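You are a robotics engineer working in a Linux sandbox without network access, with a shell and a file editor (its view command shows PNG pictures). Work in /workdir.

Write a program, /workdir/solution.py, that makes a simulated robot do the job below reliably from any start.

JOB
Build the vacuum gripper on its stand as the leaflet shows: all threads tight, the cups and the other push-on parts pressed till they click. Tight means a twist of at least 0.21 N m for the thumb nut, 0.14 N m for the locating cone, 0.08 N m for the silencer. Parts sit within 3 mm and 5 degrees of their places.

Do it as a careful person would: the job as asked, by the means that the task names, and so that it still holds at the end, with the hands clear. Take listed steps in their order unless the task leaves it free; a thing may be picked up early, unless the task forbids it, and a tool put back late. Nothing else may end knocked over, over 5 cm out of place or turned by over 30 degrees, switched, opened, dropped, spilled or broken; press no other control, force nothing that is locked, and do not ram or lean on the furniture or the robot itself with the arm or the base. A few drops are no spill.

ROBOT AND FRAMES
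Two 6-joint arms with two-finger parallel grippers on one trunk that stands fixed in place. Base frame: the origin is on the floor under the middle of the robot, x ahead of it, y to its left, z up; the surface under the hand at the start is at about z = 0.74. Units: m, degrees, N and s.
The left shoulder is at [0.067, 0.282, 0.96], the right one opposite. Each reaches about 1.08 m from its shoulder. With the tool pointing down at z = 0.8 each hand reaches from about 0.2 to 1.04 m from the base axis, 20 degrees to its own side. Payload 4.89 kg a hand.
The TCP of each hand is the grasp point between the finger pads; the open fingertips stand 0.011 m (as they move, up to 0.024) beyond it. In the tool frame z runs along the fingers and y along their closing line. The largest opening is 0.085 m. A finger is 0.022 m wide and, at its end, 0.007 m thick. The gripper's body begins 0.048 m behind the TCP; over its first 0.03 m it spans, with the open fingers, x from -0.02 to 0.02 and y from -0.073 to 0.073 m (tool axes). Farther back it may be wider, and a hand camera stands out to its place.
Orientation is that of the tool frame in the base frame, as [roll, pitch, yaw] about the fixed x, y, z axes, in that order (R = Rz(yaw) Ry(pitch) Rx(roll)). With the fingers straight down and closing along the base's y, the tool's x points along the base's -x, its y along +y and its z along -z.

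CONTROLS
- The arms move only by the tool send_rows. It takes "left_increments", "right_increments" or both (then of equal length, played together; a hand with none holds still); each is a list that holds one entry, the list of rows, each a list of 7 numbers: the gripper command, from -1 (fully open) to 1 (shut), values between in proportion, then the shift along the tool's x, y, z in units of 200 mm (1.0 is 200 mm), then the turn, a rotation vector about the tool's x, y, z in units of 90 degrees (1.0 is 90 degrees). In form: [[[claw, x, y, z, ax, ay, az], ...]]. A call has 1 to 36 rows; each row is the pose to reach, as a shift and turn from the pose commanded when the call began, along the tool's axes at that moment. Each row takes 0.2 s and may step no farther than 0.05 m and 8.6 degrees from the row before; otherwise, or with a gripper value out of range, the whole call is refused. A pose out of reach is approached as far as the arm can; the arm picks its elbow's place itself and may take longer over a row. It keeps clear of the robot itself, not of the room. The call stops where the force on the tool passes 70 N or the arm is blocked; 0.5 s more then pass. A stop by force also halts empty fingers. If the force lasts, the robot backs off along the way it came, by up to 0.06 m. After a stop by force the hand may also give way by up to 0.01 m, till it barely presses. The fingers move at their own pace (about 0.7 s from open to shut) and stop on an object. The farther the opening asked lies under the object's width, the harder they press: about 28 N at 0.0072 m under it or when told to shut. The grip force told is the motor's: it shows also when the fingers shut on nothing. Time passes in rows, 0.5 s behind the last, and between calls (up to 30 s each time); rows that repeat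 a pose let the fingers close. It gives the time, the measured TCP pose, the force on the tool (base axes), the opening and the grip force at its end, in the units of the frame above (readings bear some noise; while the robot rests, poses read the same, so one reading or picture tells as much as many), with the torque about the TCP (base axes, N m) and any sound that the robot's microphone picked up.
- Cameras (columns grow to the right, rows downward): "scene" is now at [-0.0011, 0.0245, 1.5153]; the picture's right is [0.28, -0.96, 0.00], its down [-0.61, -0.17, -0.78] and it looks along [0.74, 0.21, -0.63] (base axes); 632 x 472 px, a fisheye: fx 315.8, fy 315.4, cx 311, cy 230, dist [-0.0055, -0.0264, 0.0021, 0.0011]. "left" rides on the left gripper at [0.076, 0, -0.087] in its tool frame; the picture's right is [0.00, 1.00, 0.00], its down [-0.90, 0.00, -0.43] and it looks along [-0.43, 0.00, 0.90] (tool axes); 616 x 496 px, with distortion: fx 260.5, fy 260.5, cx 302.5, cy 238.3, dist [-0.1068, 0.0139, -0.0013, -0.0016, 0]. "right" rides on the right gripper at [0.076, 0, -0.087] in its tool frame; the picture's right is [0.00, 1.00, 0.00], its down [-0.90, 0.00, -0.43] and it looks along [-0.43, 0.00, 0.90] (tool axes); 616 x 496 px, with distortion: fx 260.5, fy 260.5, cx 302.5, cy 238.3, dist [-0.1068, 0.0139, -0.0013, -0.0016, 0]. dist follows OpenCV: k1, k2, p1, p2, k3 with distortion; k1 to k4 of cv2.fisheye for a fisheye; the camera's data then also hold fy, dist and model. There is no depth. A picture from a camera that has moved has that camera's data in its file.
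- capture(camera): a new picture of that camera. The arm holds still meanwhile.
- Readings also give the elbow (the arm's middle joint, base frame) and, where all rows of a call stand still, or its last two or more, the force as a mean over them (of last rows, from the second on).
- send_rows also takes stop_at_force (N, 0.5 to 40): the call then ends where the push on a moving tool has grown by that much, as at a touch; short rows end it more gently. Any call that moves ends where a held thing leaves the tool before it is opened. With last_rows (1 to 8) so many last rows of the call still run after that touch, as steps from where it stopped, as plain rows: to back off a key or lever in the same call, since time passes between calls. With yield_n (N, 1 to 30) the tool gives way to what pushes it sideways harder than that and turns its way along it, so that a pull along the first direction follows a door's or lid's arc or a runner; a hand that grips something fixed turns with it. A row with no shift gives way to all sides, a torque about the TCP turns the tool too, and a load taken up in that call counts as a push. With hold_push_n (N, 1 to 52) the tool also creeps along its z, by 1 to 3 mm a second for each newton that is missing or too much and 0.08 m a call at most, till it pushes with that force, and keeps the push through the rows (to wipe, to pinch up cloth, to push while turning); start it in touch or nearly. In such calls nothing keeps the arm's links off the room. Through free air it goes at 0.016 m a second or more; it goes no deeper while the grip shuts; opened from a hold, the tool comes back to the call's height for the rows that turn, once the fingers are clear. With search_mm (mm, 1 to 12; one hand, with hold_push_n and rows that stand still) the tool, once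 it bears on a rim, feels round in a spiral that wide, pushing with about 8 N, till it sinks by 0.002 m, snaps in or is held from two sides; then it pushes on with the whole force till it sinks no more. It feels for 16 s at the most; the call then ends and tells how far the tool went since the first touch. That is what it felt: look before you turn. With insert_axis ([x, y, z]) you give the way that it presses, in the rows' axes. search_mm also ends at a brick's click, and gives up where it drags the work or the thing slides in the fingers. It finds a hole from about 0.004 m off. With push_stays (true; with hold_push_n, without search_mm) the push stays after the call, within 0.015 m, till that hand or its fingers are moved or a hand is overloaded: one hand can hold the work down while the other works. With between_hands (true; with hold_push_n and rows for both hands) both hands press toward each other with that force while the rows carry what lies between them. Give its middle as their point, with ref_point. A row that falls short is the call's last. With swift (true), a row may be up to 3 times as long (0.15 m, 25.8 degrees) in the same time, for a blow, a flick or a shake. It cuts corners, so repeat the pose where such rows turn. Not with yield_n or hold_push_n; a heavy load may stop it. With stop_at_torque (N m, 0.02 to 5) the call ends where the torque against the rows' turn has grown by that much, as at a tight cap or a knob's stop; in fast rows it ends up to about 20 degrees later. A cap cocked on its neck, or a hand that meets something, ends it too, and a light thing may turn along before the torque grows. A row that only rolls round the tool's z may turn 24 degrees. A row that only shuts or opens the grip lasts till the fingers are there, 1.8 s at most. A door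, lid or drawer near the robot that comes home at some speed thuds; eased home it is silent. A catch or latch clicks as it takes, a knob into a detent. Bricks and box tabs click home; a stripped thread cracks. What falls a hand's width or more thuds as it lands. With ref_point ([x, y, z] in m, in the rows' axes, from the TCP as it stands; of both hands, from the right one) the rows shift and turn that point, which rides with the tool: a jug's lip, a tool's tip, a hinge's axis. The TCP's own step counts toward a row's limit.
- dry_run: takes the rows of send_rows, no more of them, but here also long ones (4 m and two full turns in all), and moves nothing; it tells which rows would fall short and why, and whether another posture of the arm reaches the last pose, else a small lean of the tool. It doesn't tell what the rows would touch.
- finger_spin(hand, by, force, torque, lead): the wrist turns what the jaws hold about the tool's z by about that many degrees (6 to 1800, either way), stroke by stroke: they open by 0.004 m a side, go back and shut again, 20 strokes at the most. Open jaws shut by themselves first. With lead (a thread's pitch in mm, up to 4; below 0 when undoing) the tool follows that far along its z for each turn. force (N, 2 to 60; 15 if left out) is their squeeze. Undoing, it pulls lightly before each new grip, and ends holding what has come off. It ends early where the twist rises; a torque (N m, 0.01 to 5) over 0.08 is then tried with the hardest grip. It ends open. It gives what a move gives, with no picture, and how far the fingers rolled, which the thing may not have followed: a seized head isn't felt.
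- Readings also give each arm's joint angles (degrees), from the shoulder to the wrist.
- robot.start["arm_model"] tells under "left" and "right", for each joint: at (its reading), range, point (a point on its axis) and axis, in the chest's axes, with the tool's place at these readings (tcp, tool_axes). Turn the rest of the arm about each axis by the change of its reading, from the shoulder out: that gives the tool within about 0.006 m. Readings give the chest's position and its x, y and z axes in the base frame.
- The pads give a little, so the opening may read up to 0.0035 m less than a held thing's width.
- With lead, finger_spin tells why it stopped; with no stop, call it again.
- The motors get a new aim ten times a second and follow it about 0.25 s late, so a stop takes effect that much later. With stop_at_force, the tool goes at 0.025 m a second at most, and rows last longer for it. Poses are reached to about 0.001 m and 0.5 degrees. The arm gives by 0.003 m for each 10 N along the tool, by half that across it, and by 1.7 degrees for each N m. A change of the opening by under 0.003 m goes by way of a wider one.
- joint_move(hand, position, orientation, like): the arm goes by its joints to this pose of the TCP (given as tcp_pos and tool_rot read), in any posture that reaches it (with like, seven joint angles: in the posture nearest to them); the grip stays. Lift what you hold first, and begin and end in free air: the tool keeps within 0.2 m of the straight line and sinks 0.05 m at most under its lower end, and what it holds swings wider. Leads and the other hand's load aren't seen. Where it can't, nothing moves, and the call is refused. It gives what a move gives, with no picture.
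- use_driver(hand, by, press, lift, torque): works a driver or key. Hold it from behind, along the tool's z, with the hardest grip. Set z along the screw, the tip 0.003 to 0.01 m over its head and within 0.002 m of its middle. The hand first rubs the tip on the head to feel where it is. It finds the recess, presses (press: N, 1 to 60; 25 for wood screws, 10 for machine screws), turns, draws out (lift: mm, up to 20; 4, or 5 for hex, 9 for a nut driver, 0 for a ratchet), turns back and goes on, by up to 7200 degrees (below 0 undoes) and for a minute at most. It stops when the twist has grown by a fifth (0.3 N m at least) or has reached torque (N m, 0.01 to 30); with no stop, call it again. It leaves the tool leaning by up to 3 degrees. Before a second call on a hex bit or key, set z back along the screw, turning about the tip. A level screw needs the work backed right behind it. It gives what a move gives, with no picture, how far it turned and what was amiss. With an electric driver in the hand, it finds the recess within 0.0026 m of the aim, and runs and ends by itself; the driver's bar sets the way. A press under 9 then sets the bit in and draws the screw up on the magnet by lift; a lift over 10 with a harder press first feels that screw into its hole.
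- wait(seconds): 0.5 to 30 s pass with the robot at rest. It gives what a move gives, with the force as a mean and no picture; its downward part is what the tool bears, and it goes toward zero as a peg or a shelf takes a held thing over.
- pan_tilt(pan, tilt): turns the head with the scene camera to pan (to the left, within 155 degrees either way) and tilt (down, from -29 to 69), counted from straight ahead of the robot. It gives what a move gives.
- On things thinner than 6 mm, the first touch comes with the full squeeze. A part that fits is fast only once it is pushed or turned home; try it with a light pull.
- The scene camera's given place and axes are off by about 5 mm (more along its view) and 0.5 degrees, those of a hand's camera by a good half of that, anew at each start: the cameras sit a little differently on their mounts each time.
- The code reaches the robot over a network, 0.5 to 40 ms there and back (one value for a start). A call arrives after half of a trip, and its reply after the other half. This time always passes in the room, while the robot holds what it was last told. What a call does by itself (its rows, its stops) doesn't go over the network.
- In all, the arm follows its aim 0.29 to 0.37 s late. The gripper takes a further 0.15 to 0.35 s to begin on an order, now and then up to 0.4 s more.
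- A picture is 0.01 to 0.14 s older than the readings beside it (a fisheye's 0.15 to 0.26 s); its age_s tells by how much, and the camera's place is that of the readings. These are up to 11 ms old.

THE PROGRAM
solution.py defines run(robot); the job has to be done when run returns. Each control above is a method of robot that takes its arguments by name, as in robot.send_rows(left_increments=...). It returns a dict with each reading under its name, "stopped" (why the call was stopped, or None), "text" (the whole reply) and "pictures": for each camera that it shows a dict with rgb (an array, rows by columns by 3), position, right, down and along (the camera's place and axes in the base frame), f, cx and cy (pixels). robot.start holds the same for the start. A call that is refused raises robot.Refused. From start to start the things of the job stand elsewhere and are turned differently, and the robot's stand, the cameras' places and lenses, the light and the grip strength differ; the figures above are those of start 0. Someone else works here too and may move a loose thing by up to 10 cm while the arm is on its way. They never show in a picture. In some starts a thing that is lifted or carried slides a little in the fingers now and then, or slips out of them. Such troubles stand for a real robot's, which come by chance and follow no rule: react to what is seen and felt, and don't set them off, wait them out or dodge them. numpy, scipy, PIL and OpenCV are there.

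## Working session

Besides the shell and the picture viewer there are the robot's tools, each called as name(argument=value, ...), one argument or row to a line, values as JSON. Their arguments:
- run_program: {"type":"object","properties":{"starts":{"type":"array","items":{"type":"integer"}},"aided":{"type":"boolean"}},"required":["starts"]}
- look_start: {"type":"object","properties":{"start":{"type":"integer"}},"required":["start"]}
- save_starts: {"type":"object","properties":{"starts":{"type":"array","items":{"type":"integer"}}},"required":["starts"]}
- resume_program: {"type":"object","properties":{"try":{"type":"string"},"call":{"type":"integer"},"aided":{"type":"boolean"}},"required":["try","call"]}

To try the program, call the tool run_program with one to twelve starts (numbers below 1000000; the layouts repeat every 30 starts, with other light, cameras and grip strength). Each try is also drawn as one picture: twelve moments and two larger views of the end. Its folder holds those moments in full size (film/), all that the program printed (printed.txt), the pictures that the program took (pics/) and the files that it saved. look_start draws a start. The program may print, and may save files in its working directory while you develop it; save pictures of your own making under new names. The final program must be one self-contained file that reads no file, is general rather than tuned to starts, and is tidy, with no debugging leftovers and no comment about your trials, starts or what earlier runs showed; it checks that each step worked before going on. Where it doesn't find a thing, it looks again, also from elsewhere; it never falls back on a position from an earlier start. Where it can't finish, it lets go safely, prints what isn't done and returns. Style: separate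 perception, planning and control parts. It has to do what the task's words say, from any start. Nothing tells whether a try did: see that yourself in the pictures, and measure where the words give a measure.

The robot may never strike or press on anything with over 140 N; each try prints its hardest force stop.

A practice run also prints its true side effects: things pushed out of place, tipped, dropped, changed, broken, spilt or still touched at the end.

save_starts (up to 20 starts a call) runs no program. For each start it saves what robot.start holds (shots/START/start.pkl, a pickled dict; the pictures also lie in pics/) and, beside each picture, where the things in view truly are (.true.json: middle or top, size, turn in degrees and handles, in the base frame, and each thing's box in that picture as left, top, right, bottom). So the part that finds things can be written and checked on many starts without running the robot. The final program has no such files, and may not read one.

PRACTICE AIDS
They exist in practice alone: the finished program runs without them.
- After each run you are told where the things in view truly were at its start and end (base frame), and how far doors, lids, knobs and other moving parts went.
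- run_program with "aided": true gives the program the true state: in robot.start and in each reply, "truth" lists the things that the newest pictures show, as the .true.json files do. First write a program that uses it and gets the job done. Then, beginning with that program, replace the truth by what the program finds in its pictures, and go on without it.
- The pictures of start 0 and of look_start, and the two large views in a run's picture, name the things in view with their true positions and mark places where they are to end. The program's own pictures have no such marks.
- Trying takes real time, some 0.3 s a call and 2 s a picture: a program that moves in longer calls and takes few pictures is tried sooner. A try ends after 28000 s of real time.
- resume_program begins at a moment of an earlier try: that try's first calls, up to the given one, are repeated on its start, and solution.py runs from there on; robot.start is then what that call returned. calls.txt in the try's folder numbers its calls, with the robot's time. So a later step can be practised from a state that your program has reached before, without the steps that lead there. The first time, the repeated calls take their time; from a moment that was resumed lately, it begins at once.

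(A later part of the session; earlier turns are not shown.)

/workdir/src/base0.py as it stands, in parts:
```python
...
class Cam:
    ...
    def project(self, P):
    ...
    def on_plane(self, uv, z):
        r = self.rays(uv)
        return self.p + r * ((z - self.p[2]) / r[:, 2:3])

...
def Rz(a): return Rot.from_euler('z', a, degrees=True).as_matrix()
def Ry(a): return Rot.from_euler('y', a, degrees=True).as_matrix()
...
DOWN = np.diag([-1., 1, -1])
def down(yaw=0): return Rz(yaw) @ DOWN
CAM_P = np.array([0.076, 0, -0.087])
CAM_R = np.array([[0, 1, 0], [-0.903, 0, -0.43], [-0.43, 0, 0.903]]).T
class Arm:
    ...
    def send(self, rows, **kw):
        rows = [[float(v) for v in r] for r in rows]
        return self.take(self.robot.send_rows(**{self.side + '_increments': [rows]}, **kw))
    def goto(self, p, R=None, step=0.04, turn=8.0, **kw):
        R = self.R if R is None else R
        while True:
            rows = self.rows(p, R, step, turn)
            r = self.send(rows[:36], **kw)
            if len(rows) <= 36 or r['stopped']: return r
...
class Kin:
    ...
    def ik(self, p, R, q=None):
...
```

View /workdir/v/b.png

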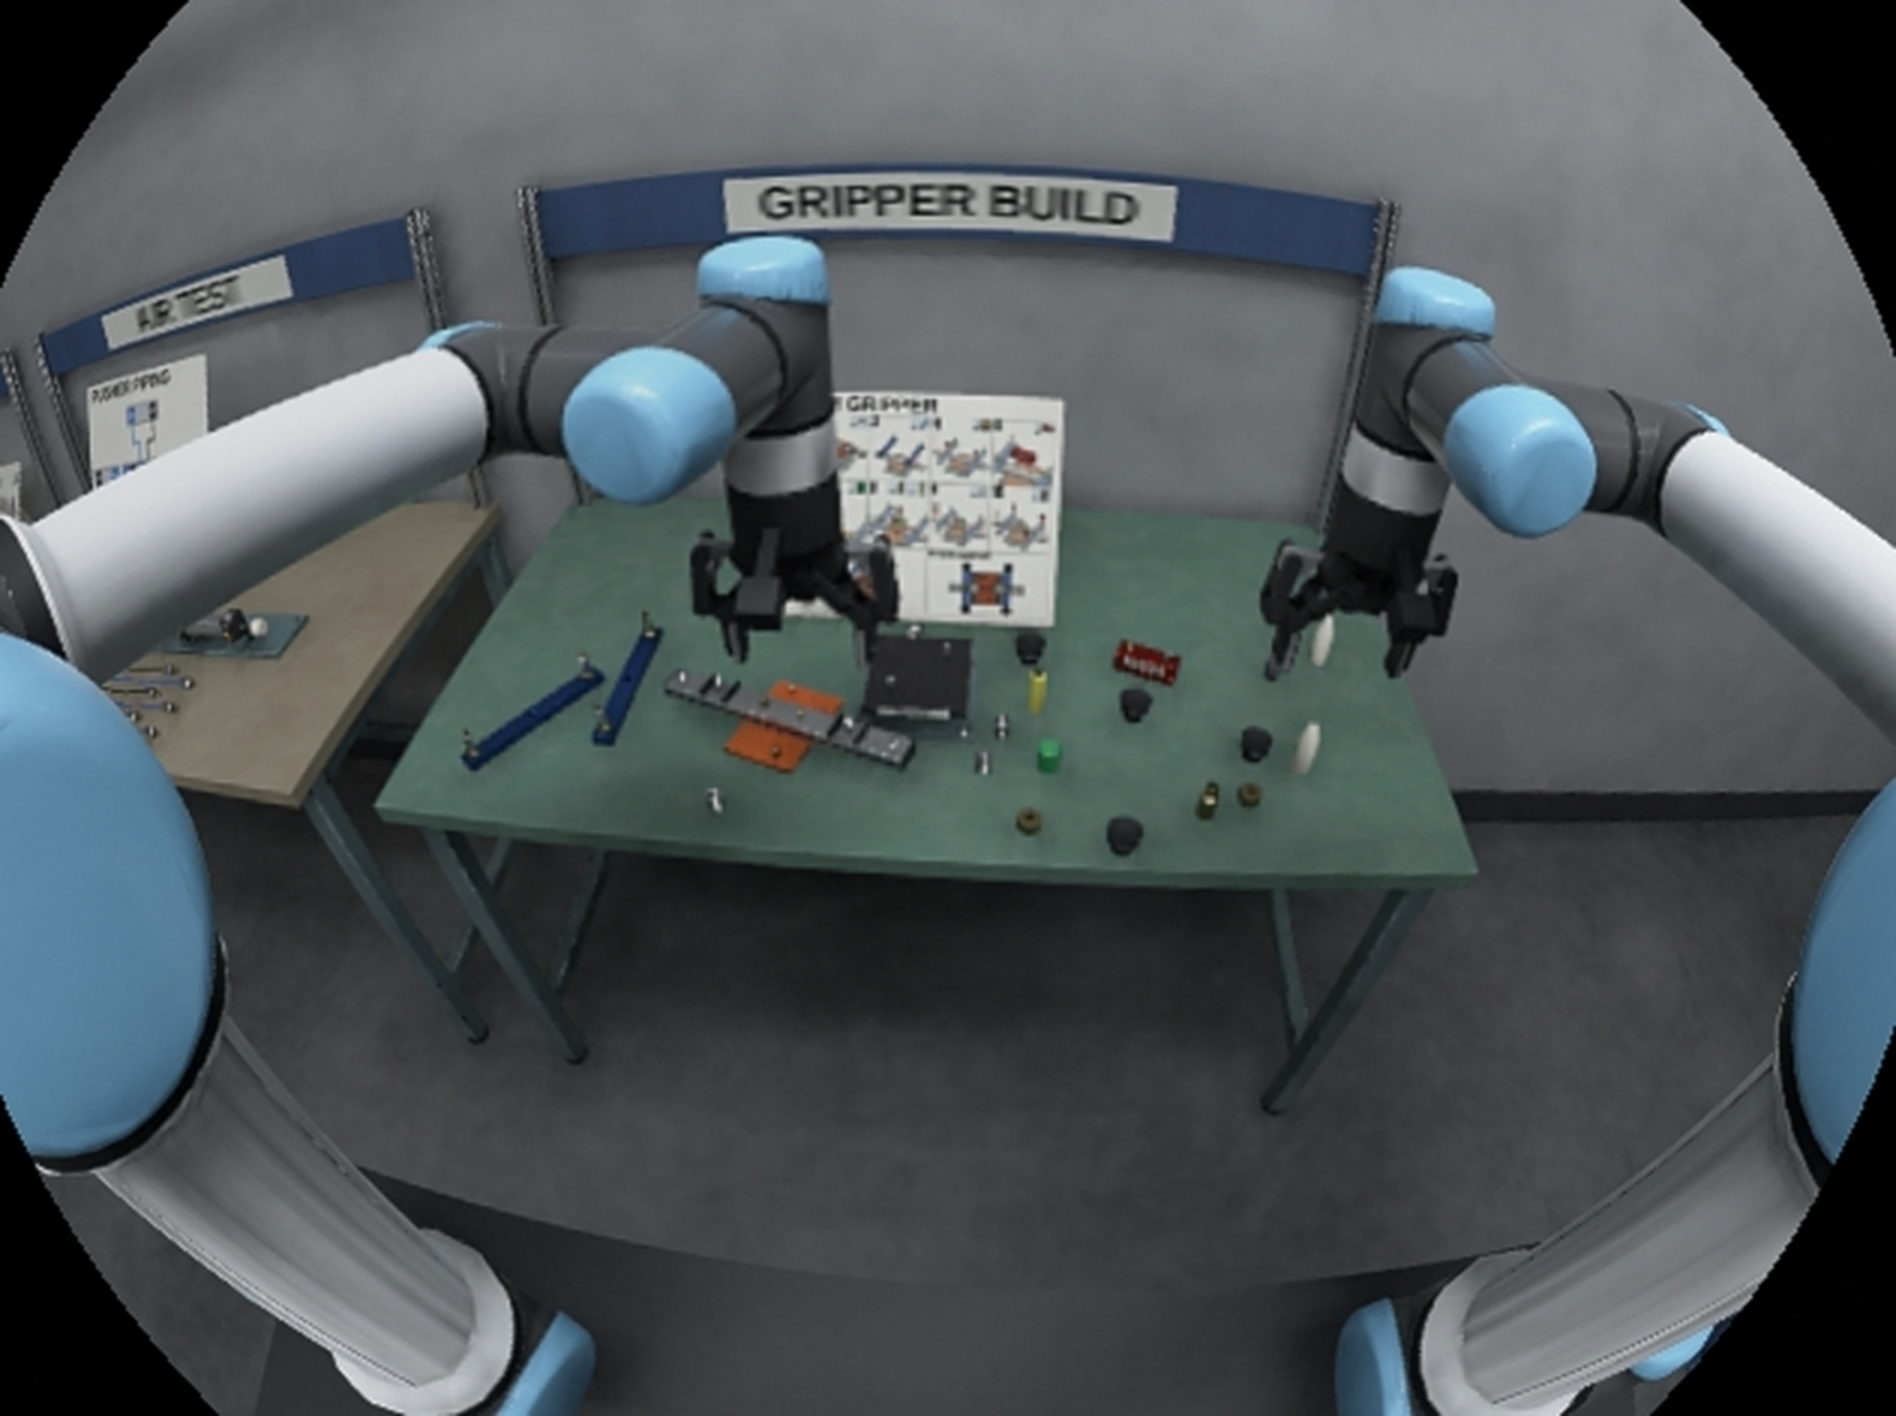

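```bash
cd /workdir; cat > t3.py <<'EOF'
import sys; sys.path.insert(0,'src')
from base0 import *
s=pickle.load(open('shots/26/start.pkl','rb'))
c=Cam(s['pictures']['scene'])
print(c.on_plane([[1055/3-.33,625/3-.33],[800/3,617/3-.33]],0.74))
print(c.on_plane([[1064/3-.33,398/3-.33],[840/3,392/3-.33]],1.0))
EOF
python3 t3.py
cat > src/exp1.py <<'EOF'

def view_pose(kin, cam, t, n, o, rng, rolls):
    best = None
    for _ in range(1500):
        d = rng.uniform(0.085, 0.25)
        if best and d > best[0]: continue
        v = n + rng.normal(0, 0.25, 3); v /= np.linalg.norm(v)
        eye = t + d * v
        cost = d / (v @ n)
        if best and cost > best[0]: continue
        az = np.degrees(np.arctan2(t[1] - kin.pt[0][1], t[0] - kin.pt[0][0])) + rng.normal(0, 12)
        R = Rz(az) @ Ry(-rng.uniform(30, 100)) @ DOWN @ Rz(rng.choice(rolls))
        p = eye - R @ CAM_P
        q = (t - eye) @ R @ CAM_R
        if q[2] < 0 or abs(q[0] / q[2]) > 0.35 or not -0.5 < q[1] / q[2] < 0.0: continue
        pts = p + np.array([[0.011, 0.05, 0.015], [-0.011, 0.05, 0.015], [0.011, -0.05, 0.015], [-0.011, -0.05, 0.015], [0, .075, -.04], [0, -.075, -.04], [0.1, 0, -0.08], [0, 0, -0.25]]) @ R.T
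        if ((pts - o) @ n).min() < 0.025 or pts[:, 2].min() < 0.84 - 0.04 * (p[0] > 0.96): continue
        q0 = kin.q0.copy(); q0[5] = 0; q0[:5] = [0, 50, 50, 130, 90]
        qq, ok = kin.ik(p + [0.008, 0, 0], R, q0)
        if ok: best = (cost, p, R)
    return best

def run(robot):
    L, Rr = Arm(robot, 'left'), Arm(robot, 'right')
    o = np.array([1.018, 0.355, 0.74]); ex = np.array([-0.005, -0.417, 0]); ey = np.array([0.143, 0, 0.26])
    n = np.array([-0.876, 0, 0.482])
    shots = []
    a = L
    kin = Kin(robot.start, 'left')
    rng = np.random.default_rng(0)
    a.goto([0.75, 0.25, 1.0])
    for v in (0.78, 0.48, 0.2):
        us = (0.1, 0.3, 0.5, 0.7, 0.9)
        if v == 0.48: us = us[::-1]
        for u in us:
            t = o + u * ex + v * ey
            c, p, R = view_pose(kin, None, t, n, o, rng, [0])
            a.goto(a.p + [-0.05, 0, 0.03])
            a.goto(p + [-0.05, 0, 0.03], R)
            r = a.goto(p, R)
            print(u, v, round(c, 3), r['stopped'], np.round(a.p - p, 4), a.f)
            shots.append(((u, v), robot.capture(camera=a.side)['pictures'][a.side]))
    pickle.dump(shots, open('leaf.pkl', 'wb'))
EOF
cat src/base0.py src/exp1.py > solution.py
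```

```text
[[ 1.02140025 -0.06409348  0.74      ]
 [ 1.00861346  0.28093708  0.74      ]]
[[ 1.18717508 -0.06042416  1.        ]
 [ 1.17775797  0.24022228  1.        ]]
```

```bash
cd /workdir; sed -i 's/o = np.array(\[1.018, 0.355, 0.74\]); ex = np.array(\[-0.005, -0.417, 0\]); ey = np.array(\[0.143, 0, 0.26\])/o = np.array([1.006, 0.355, 0.74]); ex = np.array([0.015, -0.417, 0]); ey = np.array([0.15, 0.005, 0.257])/' src/exp1.py; cat src/base0.py src/exp1.py > solution.py
```

```text
(no output)
```

run_program(
  starts=[26],
)

```text
start 26: the program ran to its end; ended at 58 s after 61 calls; force stops 0; side effects: none; picture: runs/005_start26/film.png
truly, at the start (base frame, m): gripper beam middle [0.794, 0.255, 0.766], turned 71.0 degrees; cross arm middle [0.851, 0.471, 0.766], turned -90.0 degrees; coil spring middle [0.959, 0.115, 0.752], turned 27.0 degrees; coil spring middle [0.662, 0.306, 0.752], turned -75.0 degrees; cross arm middle [0.776, 0.58, 0.766], turned 56.0 degrees; coil spring middle [0.801, 0.0, 0.752], turned -113.0 degrees; coil spring middle [0.742, 0.019, 0.752], turned -175.0 degrees; thumb nut middle [0.709, -0.279, 0.75], turned 28.0 degrees; locating cone middle [0.973, -0.423, 0.775], turned 93.0 degrees; bellows cup middle [0.937, -0.031, 0.755], turned -171.0 degrees; bellows cup middle [0.841, -0.157, 0.755], turned -144.0 degrees; thumb nut middle [0.658, -0.033, 0.75], turned 93.0 degrees; locating cone middle [0.769, -0.354, 0.775], turned 9.0 degrees; bellows cup middle [0.782, -0.296, 0.755], turned 123.0 degrees; bellows cup middle [0.637, -0.131, 0.755], turned -158.0 degrees; vacuum ejector middle [0.929, -0.18, 0.759], turned -111.0 degrees
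truly, at the end (base frame, m): gripper beam middle [0.794, 0.255, 0.766], turned 71.0 degrees; cross arm middle [0.851, 0.471, 0.766], turned -90.0 degrees; coil spring middle [0.662, 0.306, 0.752], turned -75.0 degrees; cross arm middle [0.776, 0.58, 0.766], turned 56.0 degrees; coil spring middle [0.801, 0.0, 0.752], turned -113.0 degrees; coil spring middle [0.742, 0.019, 0.752], turned -175.0 degrees; thumb nut middle [0.709, -0.279, 0.75], turned 28.0 degrees; locating cone middle [0.973, -0.423, 0.775], turned 93.0 degrees; bellows cup middle [0.937, -0.031, 0.755], turned -171.0 degrees; bellows cup middle [0.841, -0.157, 0.755], turned -144.0 degrees; thumb nut middle [0.658, -0.033, 0.75], turned 93.0 degrees; locating cone middle [0.769, -0.354, 0.775], turned 9.0 degrees; bellows cup middle [0.782, -0.296, 0.755], turned 123.0 degrees; bellows cup middle [0.637, -0.131, 0.755], turned -158.0 degrees; vacuum ejector middle [0.929, -0.18, 0.759], turned -111.0 degrees; silencer middle [0.932, -0.348, 0.76], turned 159.0 degrees
0.1 0.78 0.135 None [ 0.0004 -0.0001  0.0028] [ 0.1 -0.5  0.4]
0.3 0.78 0.147 None [-0.0002  0.0011  0.0016] [-1.2  0.   0.2]
0.5 0.78 0.151 None [ 0.0012  0.0013 -0.0005] [0.5 0.5 0.5]
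0.7 0.78 0.178 None [-0.001   0.0005 -0.0018] [-0.4 -0.4  0.2]
0.9 0.78 0.217 None [-0.0029 -0.0011 -0.0015] [0.  1.2 0.2]
0.9 0.48 0.186 None [ 0.0028 -0.0026 -0.0009] [-0.2 -0.3 -0.1]
0.7 0.48 0.145 None [-0.0011  0.0014 -0.0005] [-0.5  0.5  0. ]
0.5 0.48 0.147 None [ 0.0026 -0.0009 -0.0025] [-0.2  0.1  0.3]
0.3 0.48 0.142 None [ 0.0005 -0.0005 -0.0029] [-0.7  0.   0. ]
0.1 0.48 0.136 None [0.0003 0.0021 0.0007] [-0.4 -0.4 -0.5]
0.1 0.2 0.144 None [-0.0016 -0.0005 -0.0008] [ 0.3 -0.6  0.4]
0.3 0.2 0.145 None [ 0.0011 -0.0002  0.0006] [-0.7 -0.2 -0.3]
0.5 0.2 0.136 None [-0.0007 -0.0009  0.001 ] [ 0.5  0.1 -0.5]
0.7 0.2 0.15 None [-0.0012  0.0004  0.0014] [-0.2 -0.1 -0.5]
0.9 0.2 0.156 None [ 0.0016  0.0014 -0.001 ] [ 0.2 -0.8  0.3]
```

```bash
cd /workdir; cat > t3.py <<'EOF'
import sys; sys.path.insert(0,'src')
from base0 import *
sh=pickle.load(open('runs/005_start26/leaf.pkl','rb'))
o = np.array([1.006, 0.355, 0.74]); ex = np.array([0.015, -0.417, 0]); ey = np.array([0.15, 0.005, 0.257])
ims={}
for (u,v),d in sh:
    c=Cam(d)
    us=u+np.linspace(-0.15,0.15,625); vs=v+np.linspace(0.21,-0.21,625)
    P=o+us[None,:,None]*ex+vs[:,None,None]*ey
    uv=c.project(P).astype(np.float32)
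    ims[(u,v)]=cv2.remap(c.rgb,uv[...,0],uv[...,1],cv2.INTER_LANCZOS4)
us=(0.1,0.3,0.5,0.7,0.9)
k=[(u,v) for v in (0.78,0.48,0.2) for u in us]+[(0.9,0.2)]*3
for j in range(3):
    M=np.vstack([np.hstack([ims[k[j*6+r*3+i]] for i in range(3)]) for r in range(2)])
    cv2.imwrite(f'v/leaf{j}.png',M[...,::-1])
EOF
python3 t3.py
```

```text
(no output)
```

View /workdir/v/leaf0.png

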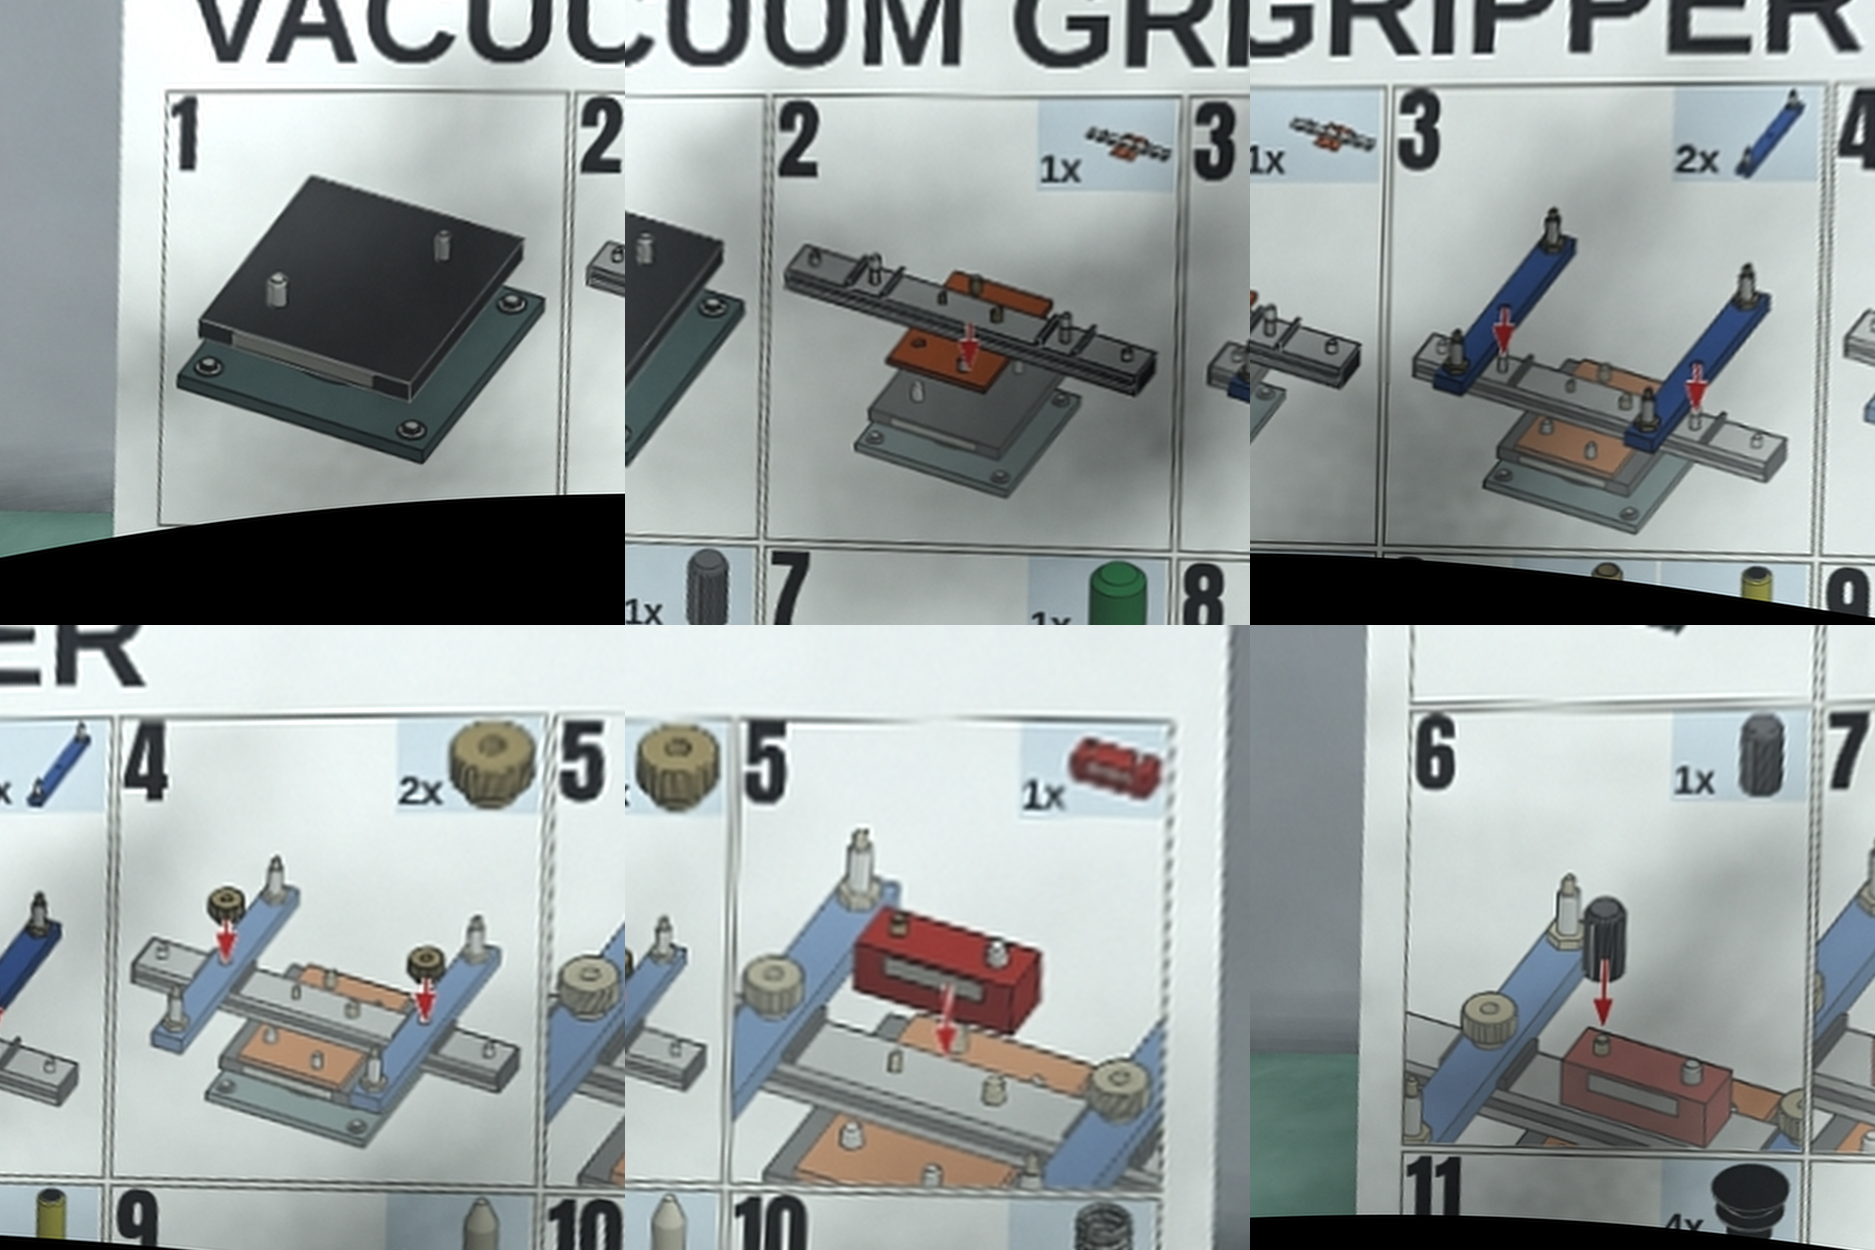

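View /workdir/v/leaf1.png

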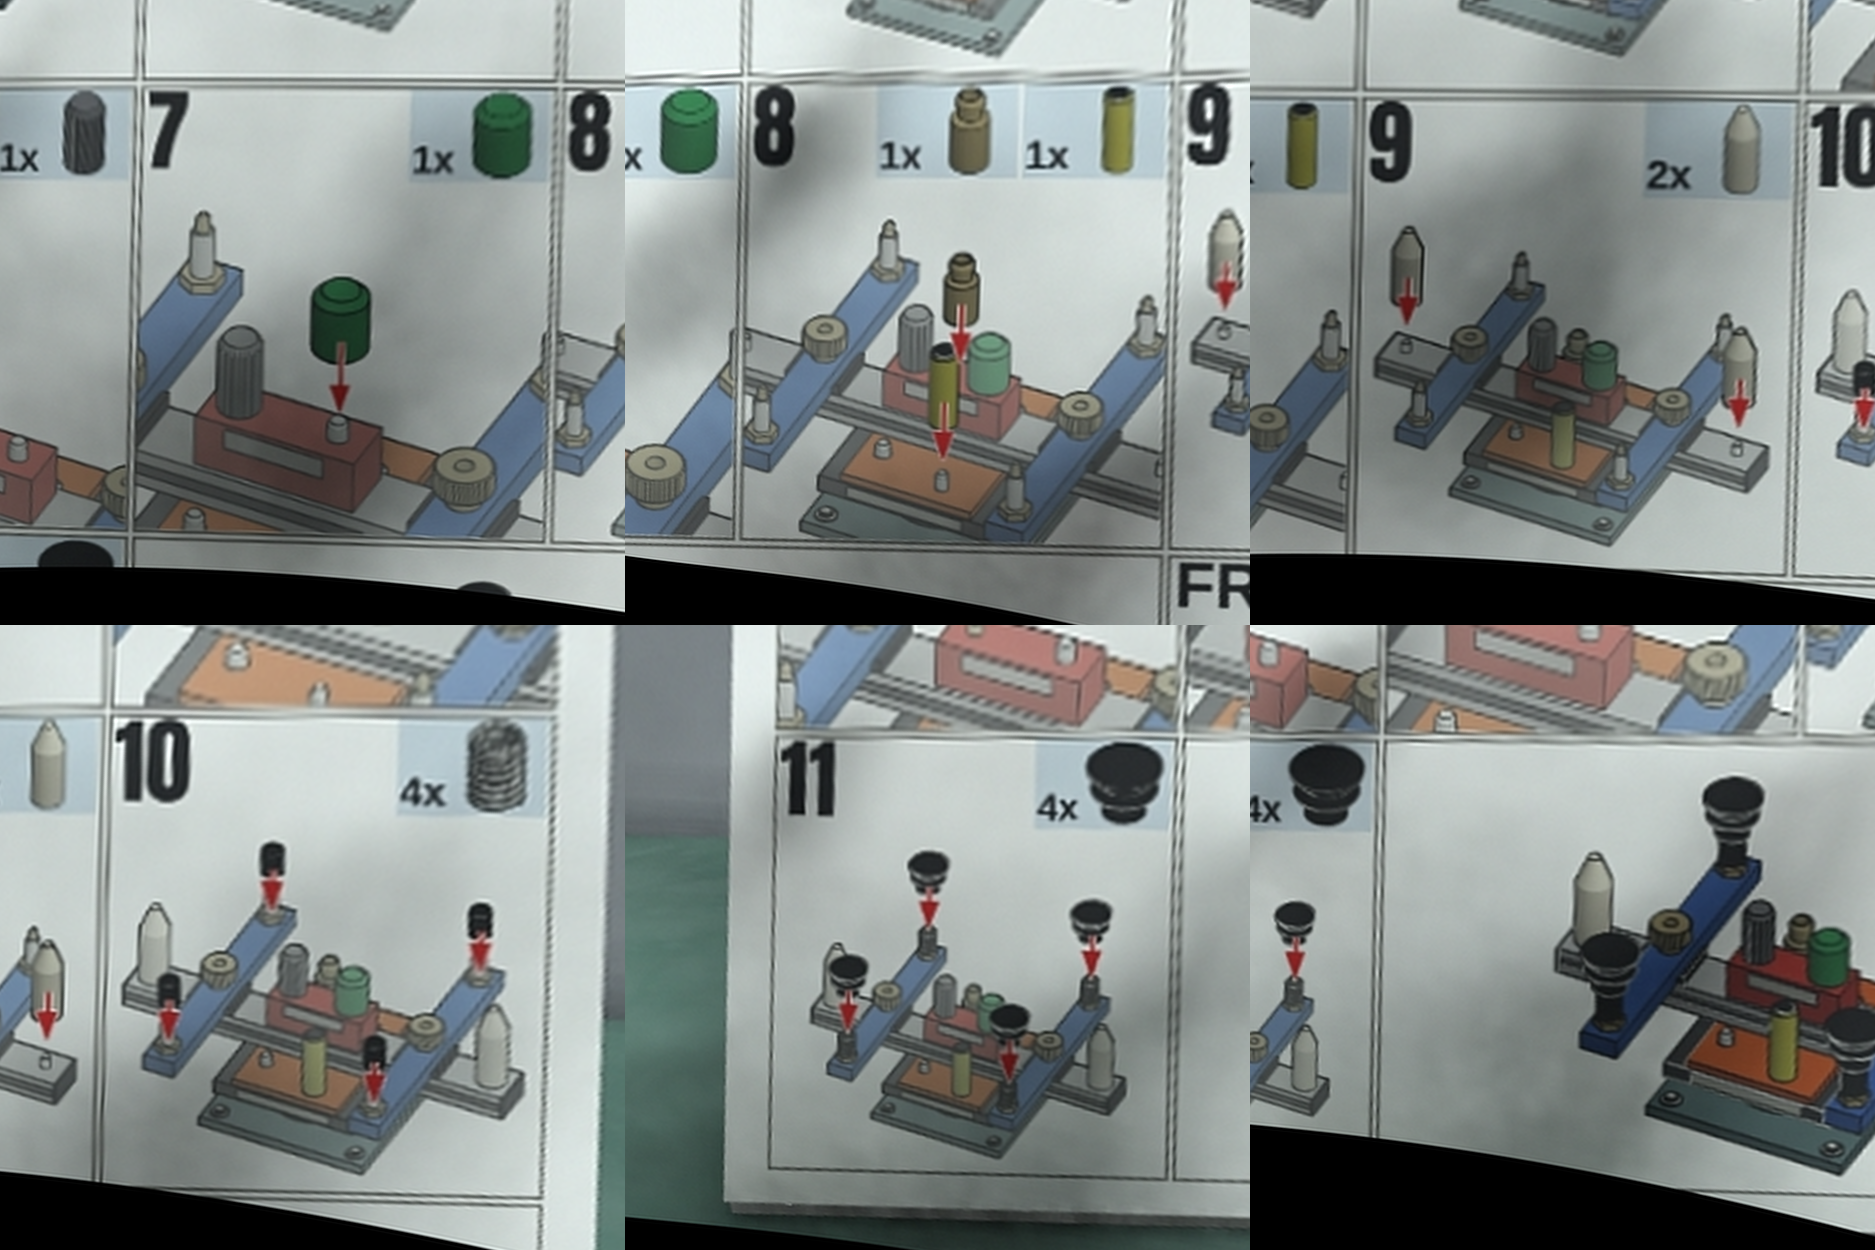

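View /workdir/v/leaf2.png

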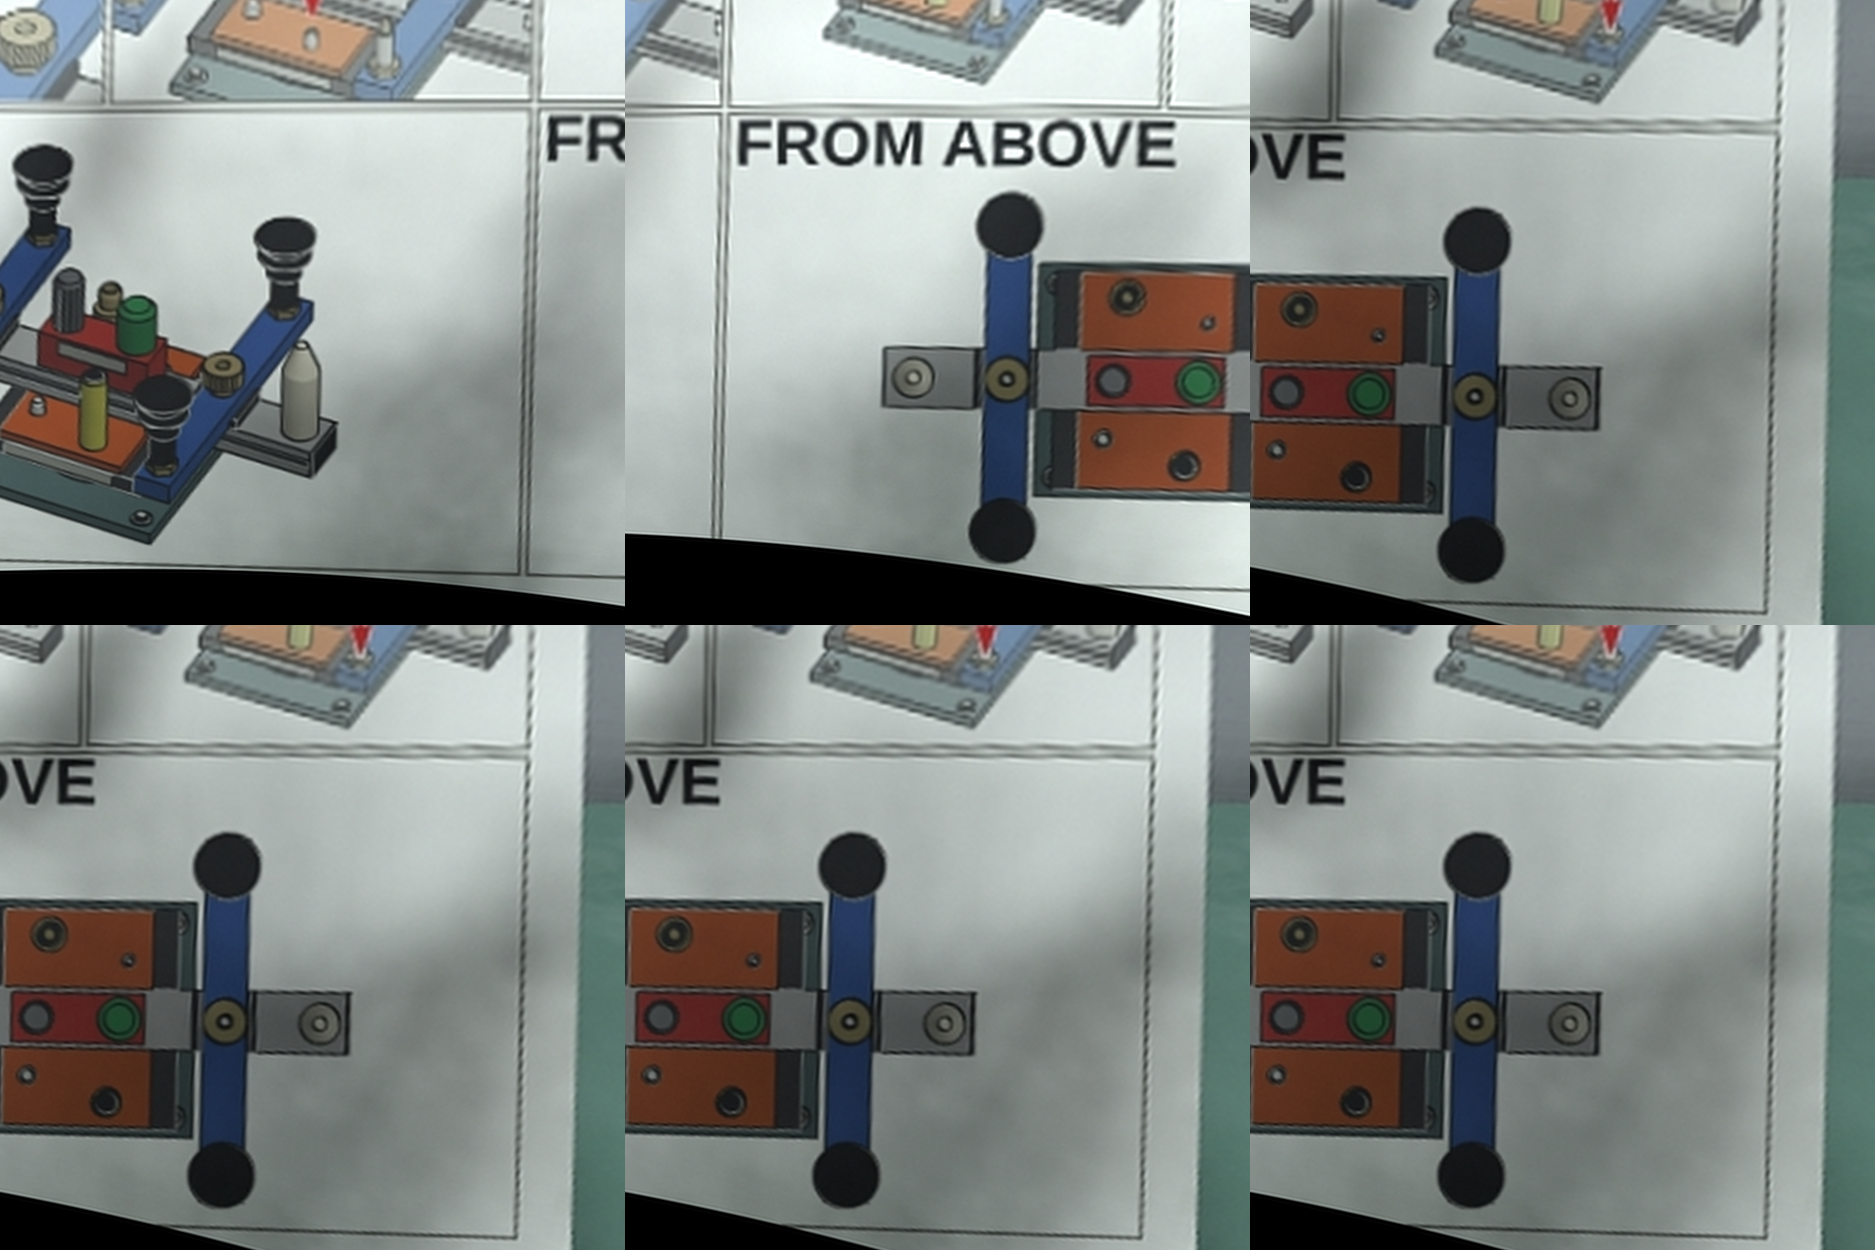

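```bash
cd /workdir
cat > src/exp1.py <<'EOF'

BODY = np.array([[sx*0.011, sy*0.05, 0.015] for sx in (-1,1) for sy in (-1,1)] + [[sx*.02, sy*.075, -.04] for sx in (-1,1) for sy in (-1,1)] + [[0.1, sy*.02, -0.075] for sy in (-1,1)]+ [[0.11, sy*.02, -0.11] for sy in (-1,1)])
def view(t, az, tilt, dist, zmin, v=-0.15):
    R = Rz(az) @ Ry(-tilt) @ DOWN
    ray = R @ CAM_R @ np.array([0, v, 1.]); ray /= np.linalg.norm(ray)
    while True:
        p = np.asarray(t) - ray * dist - R @ CAM_P
        if (p + BODY @ R.T)[:, 2].min() > zmin: return p, R
        dist += 0.004

def run(robot):
    A = {s: Arm(robot, s) for s in ('left', 'right')}
    K = {s: Kin(robot.start, s) for s in A}
    shots = []
    def tour(s, name, t, views, zmin):
        a = A[s]
        for az, tilt, dist in views:
            p, R = view(t, az, tilt, dist, zmin)
            q, ok = K[s].ik(p + [0.01, 0, 0], R)
            if not ok: print(name, az, tilt, 'no ik'); continue
            top = max(0.9, p[2])
            a.goto([a.p[0]-0.01, a.p[1], max(top, a.p[2])])
            a.goto([p[0]-0.01, p[1], top], R)
            a.goto(p, R)
            r = a.send([[a.claw, 0, 0, 0, 0, 0, 0]])
            d = robot.capture(camera=s)['pictures'][s]
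            shots.append(dict(name=name, side=s, pic=d, p=a.p, R=a.R, az=az, tilt=tilt))
            print(name, az, tilt, r['stopped'], np.round(a.p - p, 4))
    A['right'].goto([0.55, -0.45, 1.05])
    V = [(0, -15, 0.13), (0, 30, 0.13), (-50, 30, 0.13), (-90, 0, 0.13), (-130, -10, 0.13), (50, 0, 0.13), (90, 0, 0.13)]
    tour('left', 'stand', [0.84, 0.05, 0.78], V, 0.83)
    tour('left', 'beam', [0.886, 0.223, 0.77], V + [(-62, -10, 0.22), (118, -10, 0.22)], 0.82)
    d = np.array([np.cos(np.radians(28)), np.sin(np.radians(28)), 0])
    tour('left', 'beamA', [0.886, 0.223, 0.77] - 0.11 * d, [(-62, 30, 0.11), (-62, -15, 0.11), (28, 20, .11), (118, 0, .11)], 0.82)
    tour('left', 'beamB', [0.886, 0.223, 0.77] + 0.11 * d, [(-62, 30, 0.11), (28, 30, 0.11), (0, 10, .11)], 0.82)
    tour('left', 'arm', [0.819, 0.397, 0.76], [(0, -15, 0.17), (-90, 20, .15), (90, 0, .15)], 0.82)
    tour('left', 'armA', [0.725, 0.397, 0.77], [(0, 40, 0.1), (-60, 40, .1), (0, -20, .1), (60, 20, .1)], 0.81)
    A['left'].goto([0.6, 0.45, 1.05], down())
    tour('right', 'stand', [0.84, 0.05, 0.78], [(0, 0, 0.14), (0, 30, 0.13), (50, 30, 0.13), (90, 20, 0.13), (-50, 10, 0.13)], 0.83)
    tour('right', 'ejector', [0.696, -0.247, 0.76], [(28, 40, 0.1), (28, -20, 0.1), (118, 20, 0.1), (-62, 20, 0.1), (-152, 0, 0.1)], 0.82)
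    for n, t in dict(cup=[0.645, -0.359, 0.755], nut=[0.764, -0.37, 0.75], sil=[0.765, -0.42, 0.76], cone=[0.825, -0.391, 0.775], plug=[0.875, -0.2, 0.76], sensor=[0.845, -0.09, 0.77], filt=[0.973, -0.398, 0.757], spring=[0.753, -0.054, 0.752]).items():
        tour('right', n, t, [(0, 45, 0.1), (0, -10 if t[0] < 0.9 else 10, 0.1), (50, 35, 0.1)], 0.82)
    pickle.dump(shots, open('shots.pkl', 'wb'))
EOF
cat src/base0.py src/exp1.py > solution.py
```

```text
(no output)
```

run_program(
  starts=[0],
)

```text
start 0: the program ran to its end; ended at 321 s after 287 calls; force stops 0; side effects: none; picture: runs/006_start0/film.png
truly, at the start (base frame, m): gripper beam middle [0.886, 0.223, 0.766], turned 28.0 degrees; cross arm middle [0.819, 0.397, 0.766], turned -89.0 degrees; coil spring middle [0.754, -0.093, 0.752], turned -35.0 degrees; coil spring middle [0.746, 0.023, 0.752], turned 106.0 degrees; cross arm middle [0.88, 0.476, 0.766], turned 101.0 degrees; coil spring middle [0.753, -0.054, 0.752], turned -11.0 degrees; coil spring middle [0.809, -0.096, 0.752], turned 6.0 degrees; thumb nut middle [0.764, -0.37, 0.75], turned -78.0 degrees; locating cone middle [0.825, -0.391, 0.775], turned 2.0 degrees; bellows cup middle [1.022, -0.104, 0.755], turned 116.0 degrees; bellows cup middle [1.003, -0.225, 0.755], turned -47.0 degrees; thumb nut middle [0.966, -0.047, 0.75], turned -74.0 degrees; locating cone middle [0.908, -0.133, 0.775], turned 163.0 degrees; bellows cup middle [0.645, -0.359, 0.755], turned -123.0 degrees; bellows cup middle [0.704, -0.094, 0.755], turned 91.0 degrees; vacuum ejector middle [0.696, -0.247, 0.759], turned 118.0 degrees
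truly, at the end (base frame, m): gripper beam middle [0.886, 0.223, 0.766], turned 28.0 degrees; cross arm middle [0.819, 0.397, 0.766], turned -89.0 degrees; coil spring middle [0.754, -0.093, 0.752], turned -35.0 degrees; coil spring middle [0.746, 0.023, 0.752], turned 106.0 degrees; cross arm middle [0.88, 0.476, 0.766], turned 101.0 degrees; coil spring middle [0.753, -0.054, 0.752], turned -11.0 degrees; coil spring middle [0.809, -0.096, 0.752], turned 6.0 degrees; bellows cup middle [1.022, -0.104, 0.755], turned 116.0 degrees; bellows cup middle [1.003, -0.225, 0.755], turned -47.0 degrees; thumb nut middle [0.966, -0.047, 0.75], turned -74.0 degrees; locating cone middle [0.908, -0.133, 0.775], turned 163.0 degrees; bellows cup middle [0.645, -0.359, 0.755], turned -123.0 degrees; bellows cup middle [0.704, -0.094, 0.755], turned 91.0 degrees; vacuum ejector middle [0.696, -0.247, 0.759], turned 118.0 degrees; vacuum filter middle [0.973, -0.398, 0.757], turned 157.0 degrees; part sensor middle [0.85, -0.092, 0.768], turned -102.0 degrees
k
stand 0 30 None [ 0.0018 -0.0004  0.0002]
stand -50 30 None [ 0.0015  0.0021 -0.0008]
stand -90 0 None [ 0.     -0.0003 -0.0006]
stand -130 -10 None [0.0006 0.0004 0.0004]
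stand 50 0 None [-0.0386 -0.0341  0.0508]
stand 90 0 None [-0.0299 -0.0429  0.0523]
beam 0 -15 no ik
beam 0 30 None [-0.0794 -0.1865  0.0591]
beam -50 30 None [-0.001  -0.0001 -0.0001]
beam -90 0 None [-0.0002 -0.0004 -0.0013]
beam -130 -10 None [ 0.0004 -0.0019  0.0004]
beam 50 0 None [-0.0411 -0.0383  0.0614]
beam 90 0 None [-0.0327 -0.0461  0.0621]
beam -62 -10 no ik
beam 118 -10 None [-0.0276 -0.0474  0.0106]
beamA -62 30 None [ 0.0007 -0.0006  0.0007]
beamA -62 -15 None [0.0005 0.0012 0.0004]
beamA 28 20 None [-0.0002  0.0001 -0.0011]
beamA 118 0 None [-0.0011 -0.0001 -0.0001]
beamB -62 30 None [0.0016 0.0008 0.0009]
beamB 28 30 None [ 0.0007 -0.0001  0.0013]
beamB 0 10 no ik
arm 0 -15 None [ 0.0036  0.0002 -0.0016]
arm -90 20 None [ 0.0002  0.0003 -0.0002]
arm 90 0 None [-0.0103 -0.0165  0.0635]
armA 0 40 None [-0.0024  0.0028 -0.0015]
armA -60 40 None [ 0.0006  0.0004 -0.0018]
armA 0 -20 None [ 0.0015 -0.0004  0.0016]
armA 60 20 None [-0.0001  0.0001  0.0014]
stand 0 0 no ik
stand 0 30 None [ 0.     -0.0008 -0.0013]
stand 50 30 None [-0.0009 -0.0004 -0.0003]
stand 90 20 None [0.0001 0.0005 0.0009]
stand -50 10 None [0.0008 0.0006 0.0009]
ejector 28 40 None [-0.0008 -0.0016  0.0012]
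ejector 28 -20 None [ 0.0012  0.0008 -0.0007]
ejector 118 20 None [ 0.0002 -0.0009 -0.0002]
ejector -62 20 None [-0.0102  0.0018  0.0616]
ejector -152 0 None [0.0024 0.0154 0.0606]
cup 0 45 None [-0.0001  0.     -0.0009]
cup 0 -10 None [-0.0012 -0.0007 -0.0001]
cup 50 35 None [-0.0026  0.0021 -0.0014]
nut 0 45 None [-0.0008  0.0001 -0.0001]
nut 0 -10 None [-0.0007  0.0005 -0.0003]
nut 50 35 None [0.0002 0.0006 0.0003]
sil 0 45 None [ 0.     -0.0005  0.    ]
sil 0 -10 None [0.0013 0.0001 0.0023]
sil 50 35 None [-0.0015  0.0009 -0.0016]
cone 0 45 None [-0.0006 -0.0023 -0.0015]
cone 0 -10 None [-0.0006  0.      0.0003]
cone 50 35 None [ 0.0002  0.0007 -0.0008]
plug 0 45 None [-0.0011  0.0017 -0.0006]
plug 0 -10 no ik
plug 50 35 None [ 0.0012  0.0002 -0.001 ]
sensor 0 45 None [0.0005 0.0008 0.0007]
sensor 0 -10 no ik
sensor 50 35 None [-0.0009  0.0002 -0.0003]
filt 0 45 None [-0.002  -0.0004  0.0001]
filt 0 10 None [0.0004 0.0001 0.0001]
filt 50 35 None [-0.0006  0.0004  0.0003]
spring 0 45 None [-0.0009 -0.0002 -0.0007]
spring 0 -10 None [-0.0007  0.0004 -0.0021]
spring 50 35 None [0.0014 0.0003 0.0003]
```

```bash
cd /workdir; cat > t4.py <<'EOF'
import sys; sys.path.insert(0,'src')
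from base0 import *
sh=pickle.load(open('runs/006_start0/shots.pkl','rb'))
for i,s in enumerate(sh):
    c=Cam(s['pic'])
    off=s['R'].T@(c.p-s['p']); rv=Rot.from_matrix(CAM_R.T@s['R'].T@c.R).as_rotvec(degrees=True)
    if i%4==0: print(i,s['name'],s['side'],np.round(off*1000,2),np.round(rv,3))
def mont(idx,name,crop=(0,0,616,400),scale=1,cols=3):
    ims=[]
    for i in idx:
        im=sh[i]['pic']['rgb'][crop[1]:crop[3],crop[0]:crop[2]]
        im=cv2.resize(im,None,fx=scale,fy=scale,interpolation=cv2.INTER_CUBIC).copy()
        cv2.putText(im,f"{i} {sh[i]['name']}",(5,20),0,0.7,(255,255,0),2); ims.append(im)
    while len(ims)%cols: ims.append(ims[0]*0)
    cv2.imwrite(f'v/{name}.png',np.vstack([np.hstack(ims[k:k+cols]) for k in range(0,len(ims),cols)])[...,::-1])
print([(i,s['name']) for i,s in enumerate(sh)])
mont([0,1,2,3,26,27,28,29,7,8,9,13],'a')
mont([14,15,16,17,18,19,20,22,23,24,25,30],'b')
mont([31,32,33]+list(range(35,57)),'c',crop=(202,100,402,300),scale=1.9,cols=5)
EOF
python3 t4.py
```

```text
0 stand left [ 75.93   1.03 -87.36] [-0.034  0.012 -0.016]
4 stand left [ 76.5   -1.18 -87.41] [-0.084  0.06   0.074]
8 beam left [ 77.4   -0.09 -87.67] [-0.077 -0.028  0.007]
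12 beam left [ 76.45  -1.   -87.81] [-0.071  0.004  0.004]
16 beamA left [ 75.76  -0.69 -87.76] [-0.011  0.025  0.079]
20 arm left [ 76.78   0.24 -87.57] [ 0.007  0.012 -0.001]
24 armA left [ 76.82   0.95 -87.48] [ 0.052 -0.055 -0.052]
28 stand right [ 76.94   1.21 -86.83] [0.04  0.007 0.016]
32 ejector right [ 76.1    1.63 -86.54] [-0.087  0.069  0.044]
36 cup right [ 77.7   -0.3  -86.33] [ 0.018 -0.018 -0.017]
40 nut right [ 77.31   0.89 -87.21] [ 0.016 -0.062  0.006]
44 cone right [ 77.3  -0.4 -87.9] [ 0.058 -0.005 -0.011]
48 plug right [ 77.65   1.   -87.21] [0.019 0.01  0.054]
52 filt right [ 77.86  -0.65 -86.82] [ 0.005  0.001 -0.014]
56 spring right [ 77.28   0.86 -87.56] [ 0.024 -0.038  0.054]
[(0, 'stand'), (1, 'stand'), (2, 'stand'), (3, 'stand'), (4, 'stand'), (5, 'stand'), (6, 'beam'), (7, 'beam'), (8, 'beam'), (9, 'beam'), (10, 'beam'), (11, 'beam'), (12, 'beam'), (13, 'beamA'), (14, 'beamA'), (15, 'beamA'), (16, 'beamA'), (17, 'beamB'), (18, 'beamB'), (19, 'arm'), (20, 'arm'), (21, 'arm'), (22, 'armA'), (23, 'armA'), (24, 'armA'), (25, 'armA'), (26, 'stand'), (27, 'stand'), (28, 'stand'), (29, 'stand'), (30, 'ejector'), (31, 'ejector'), (32, 'ejector'), (33, 'ejector'), (34, 'ejector'), (35, 'cup'), (36, 'cup'), (37, 'cup'), (38, 'nut'), (39, 'nut'), (40, 'nut'), (41, 'sil'), (42, 'sil'), (43, 'sil'), (44, 'cone'), (45, 'cone'), (46, 'cone'), (47, 'plug'), (48, 'plug'), (49, 'sensor'), (50, 'sensor'), (51, 'filt'), (52, 'filt'), (53, 'filt'), (54, 'spring'), (55, 'spring'), (56, 'spring')]
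```

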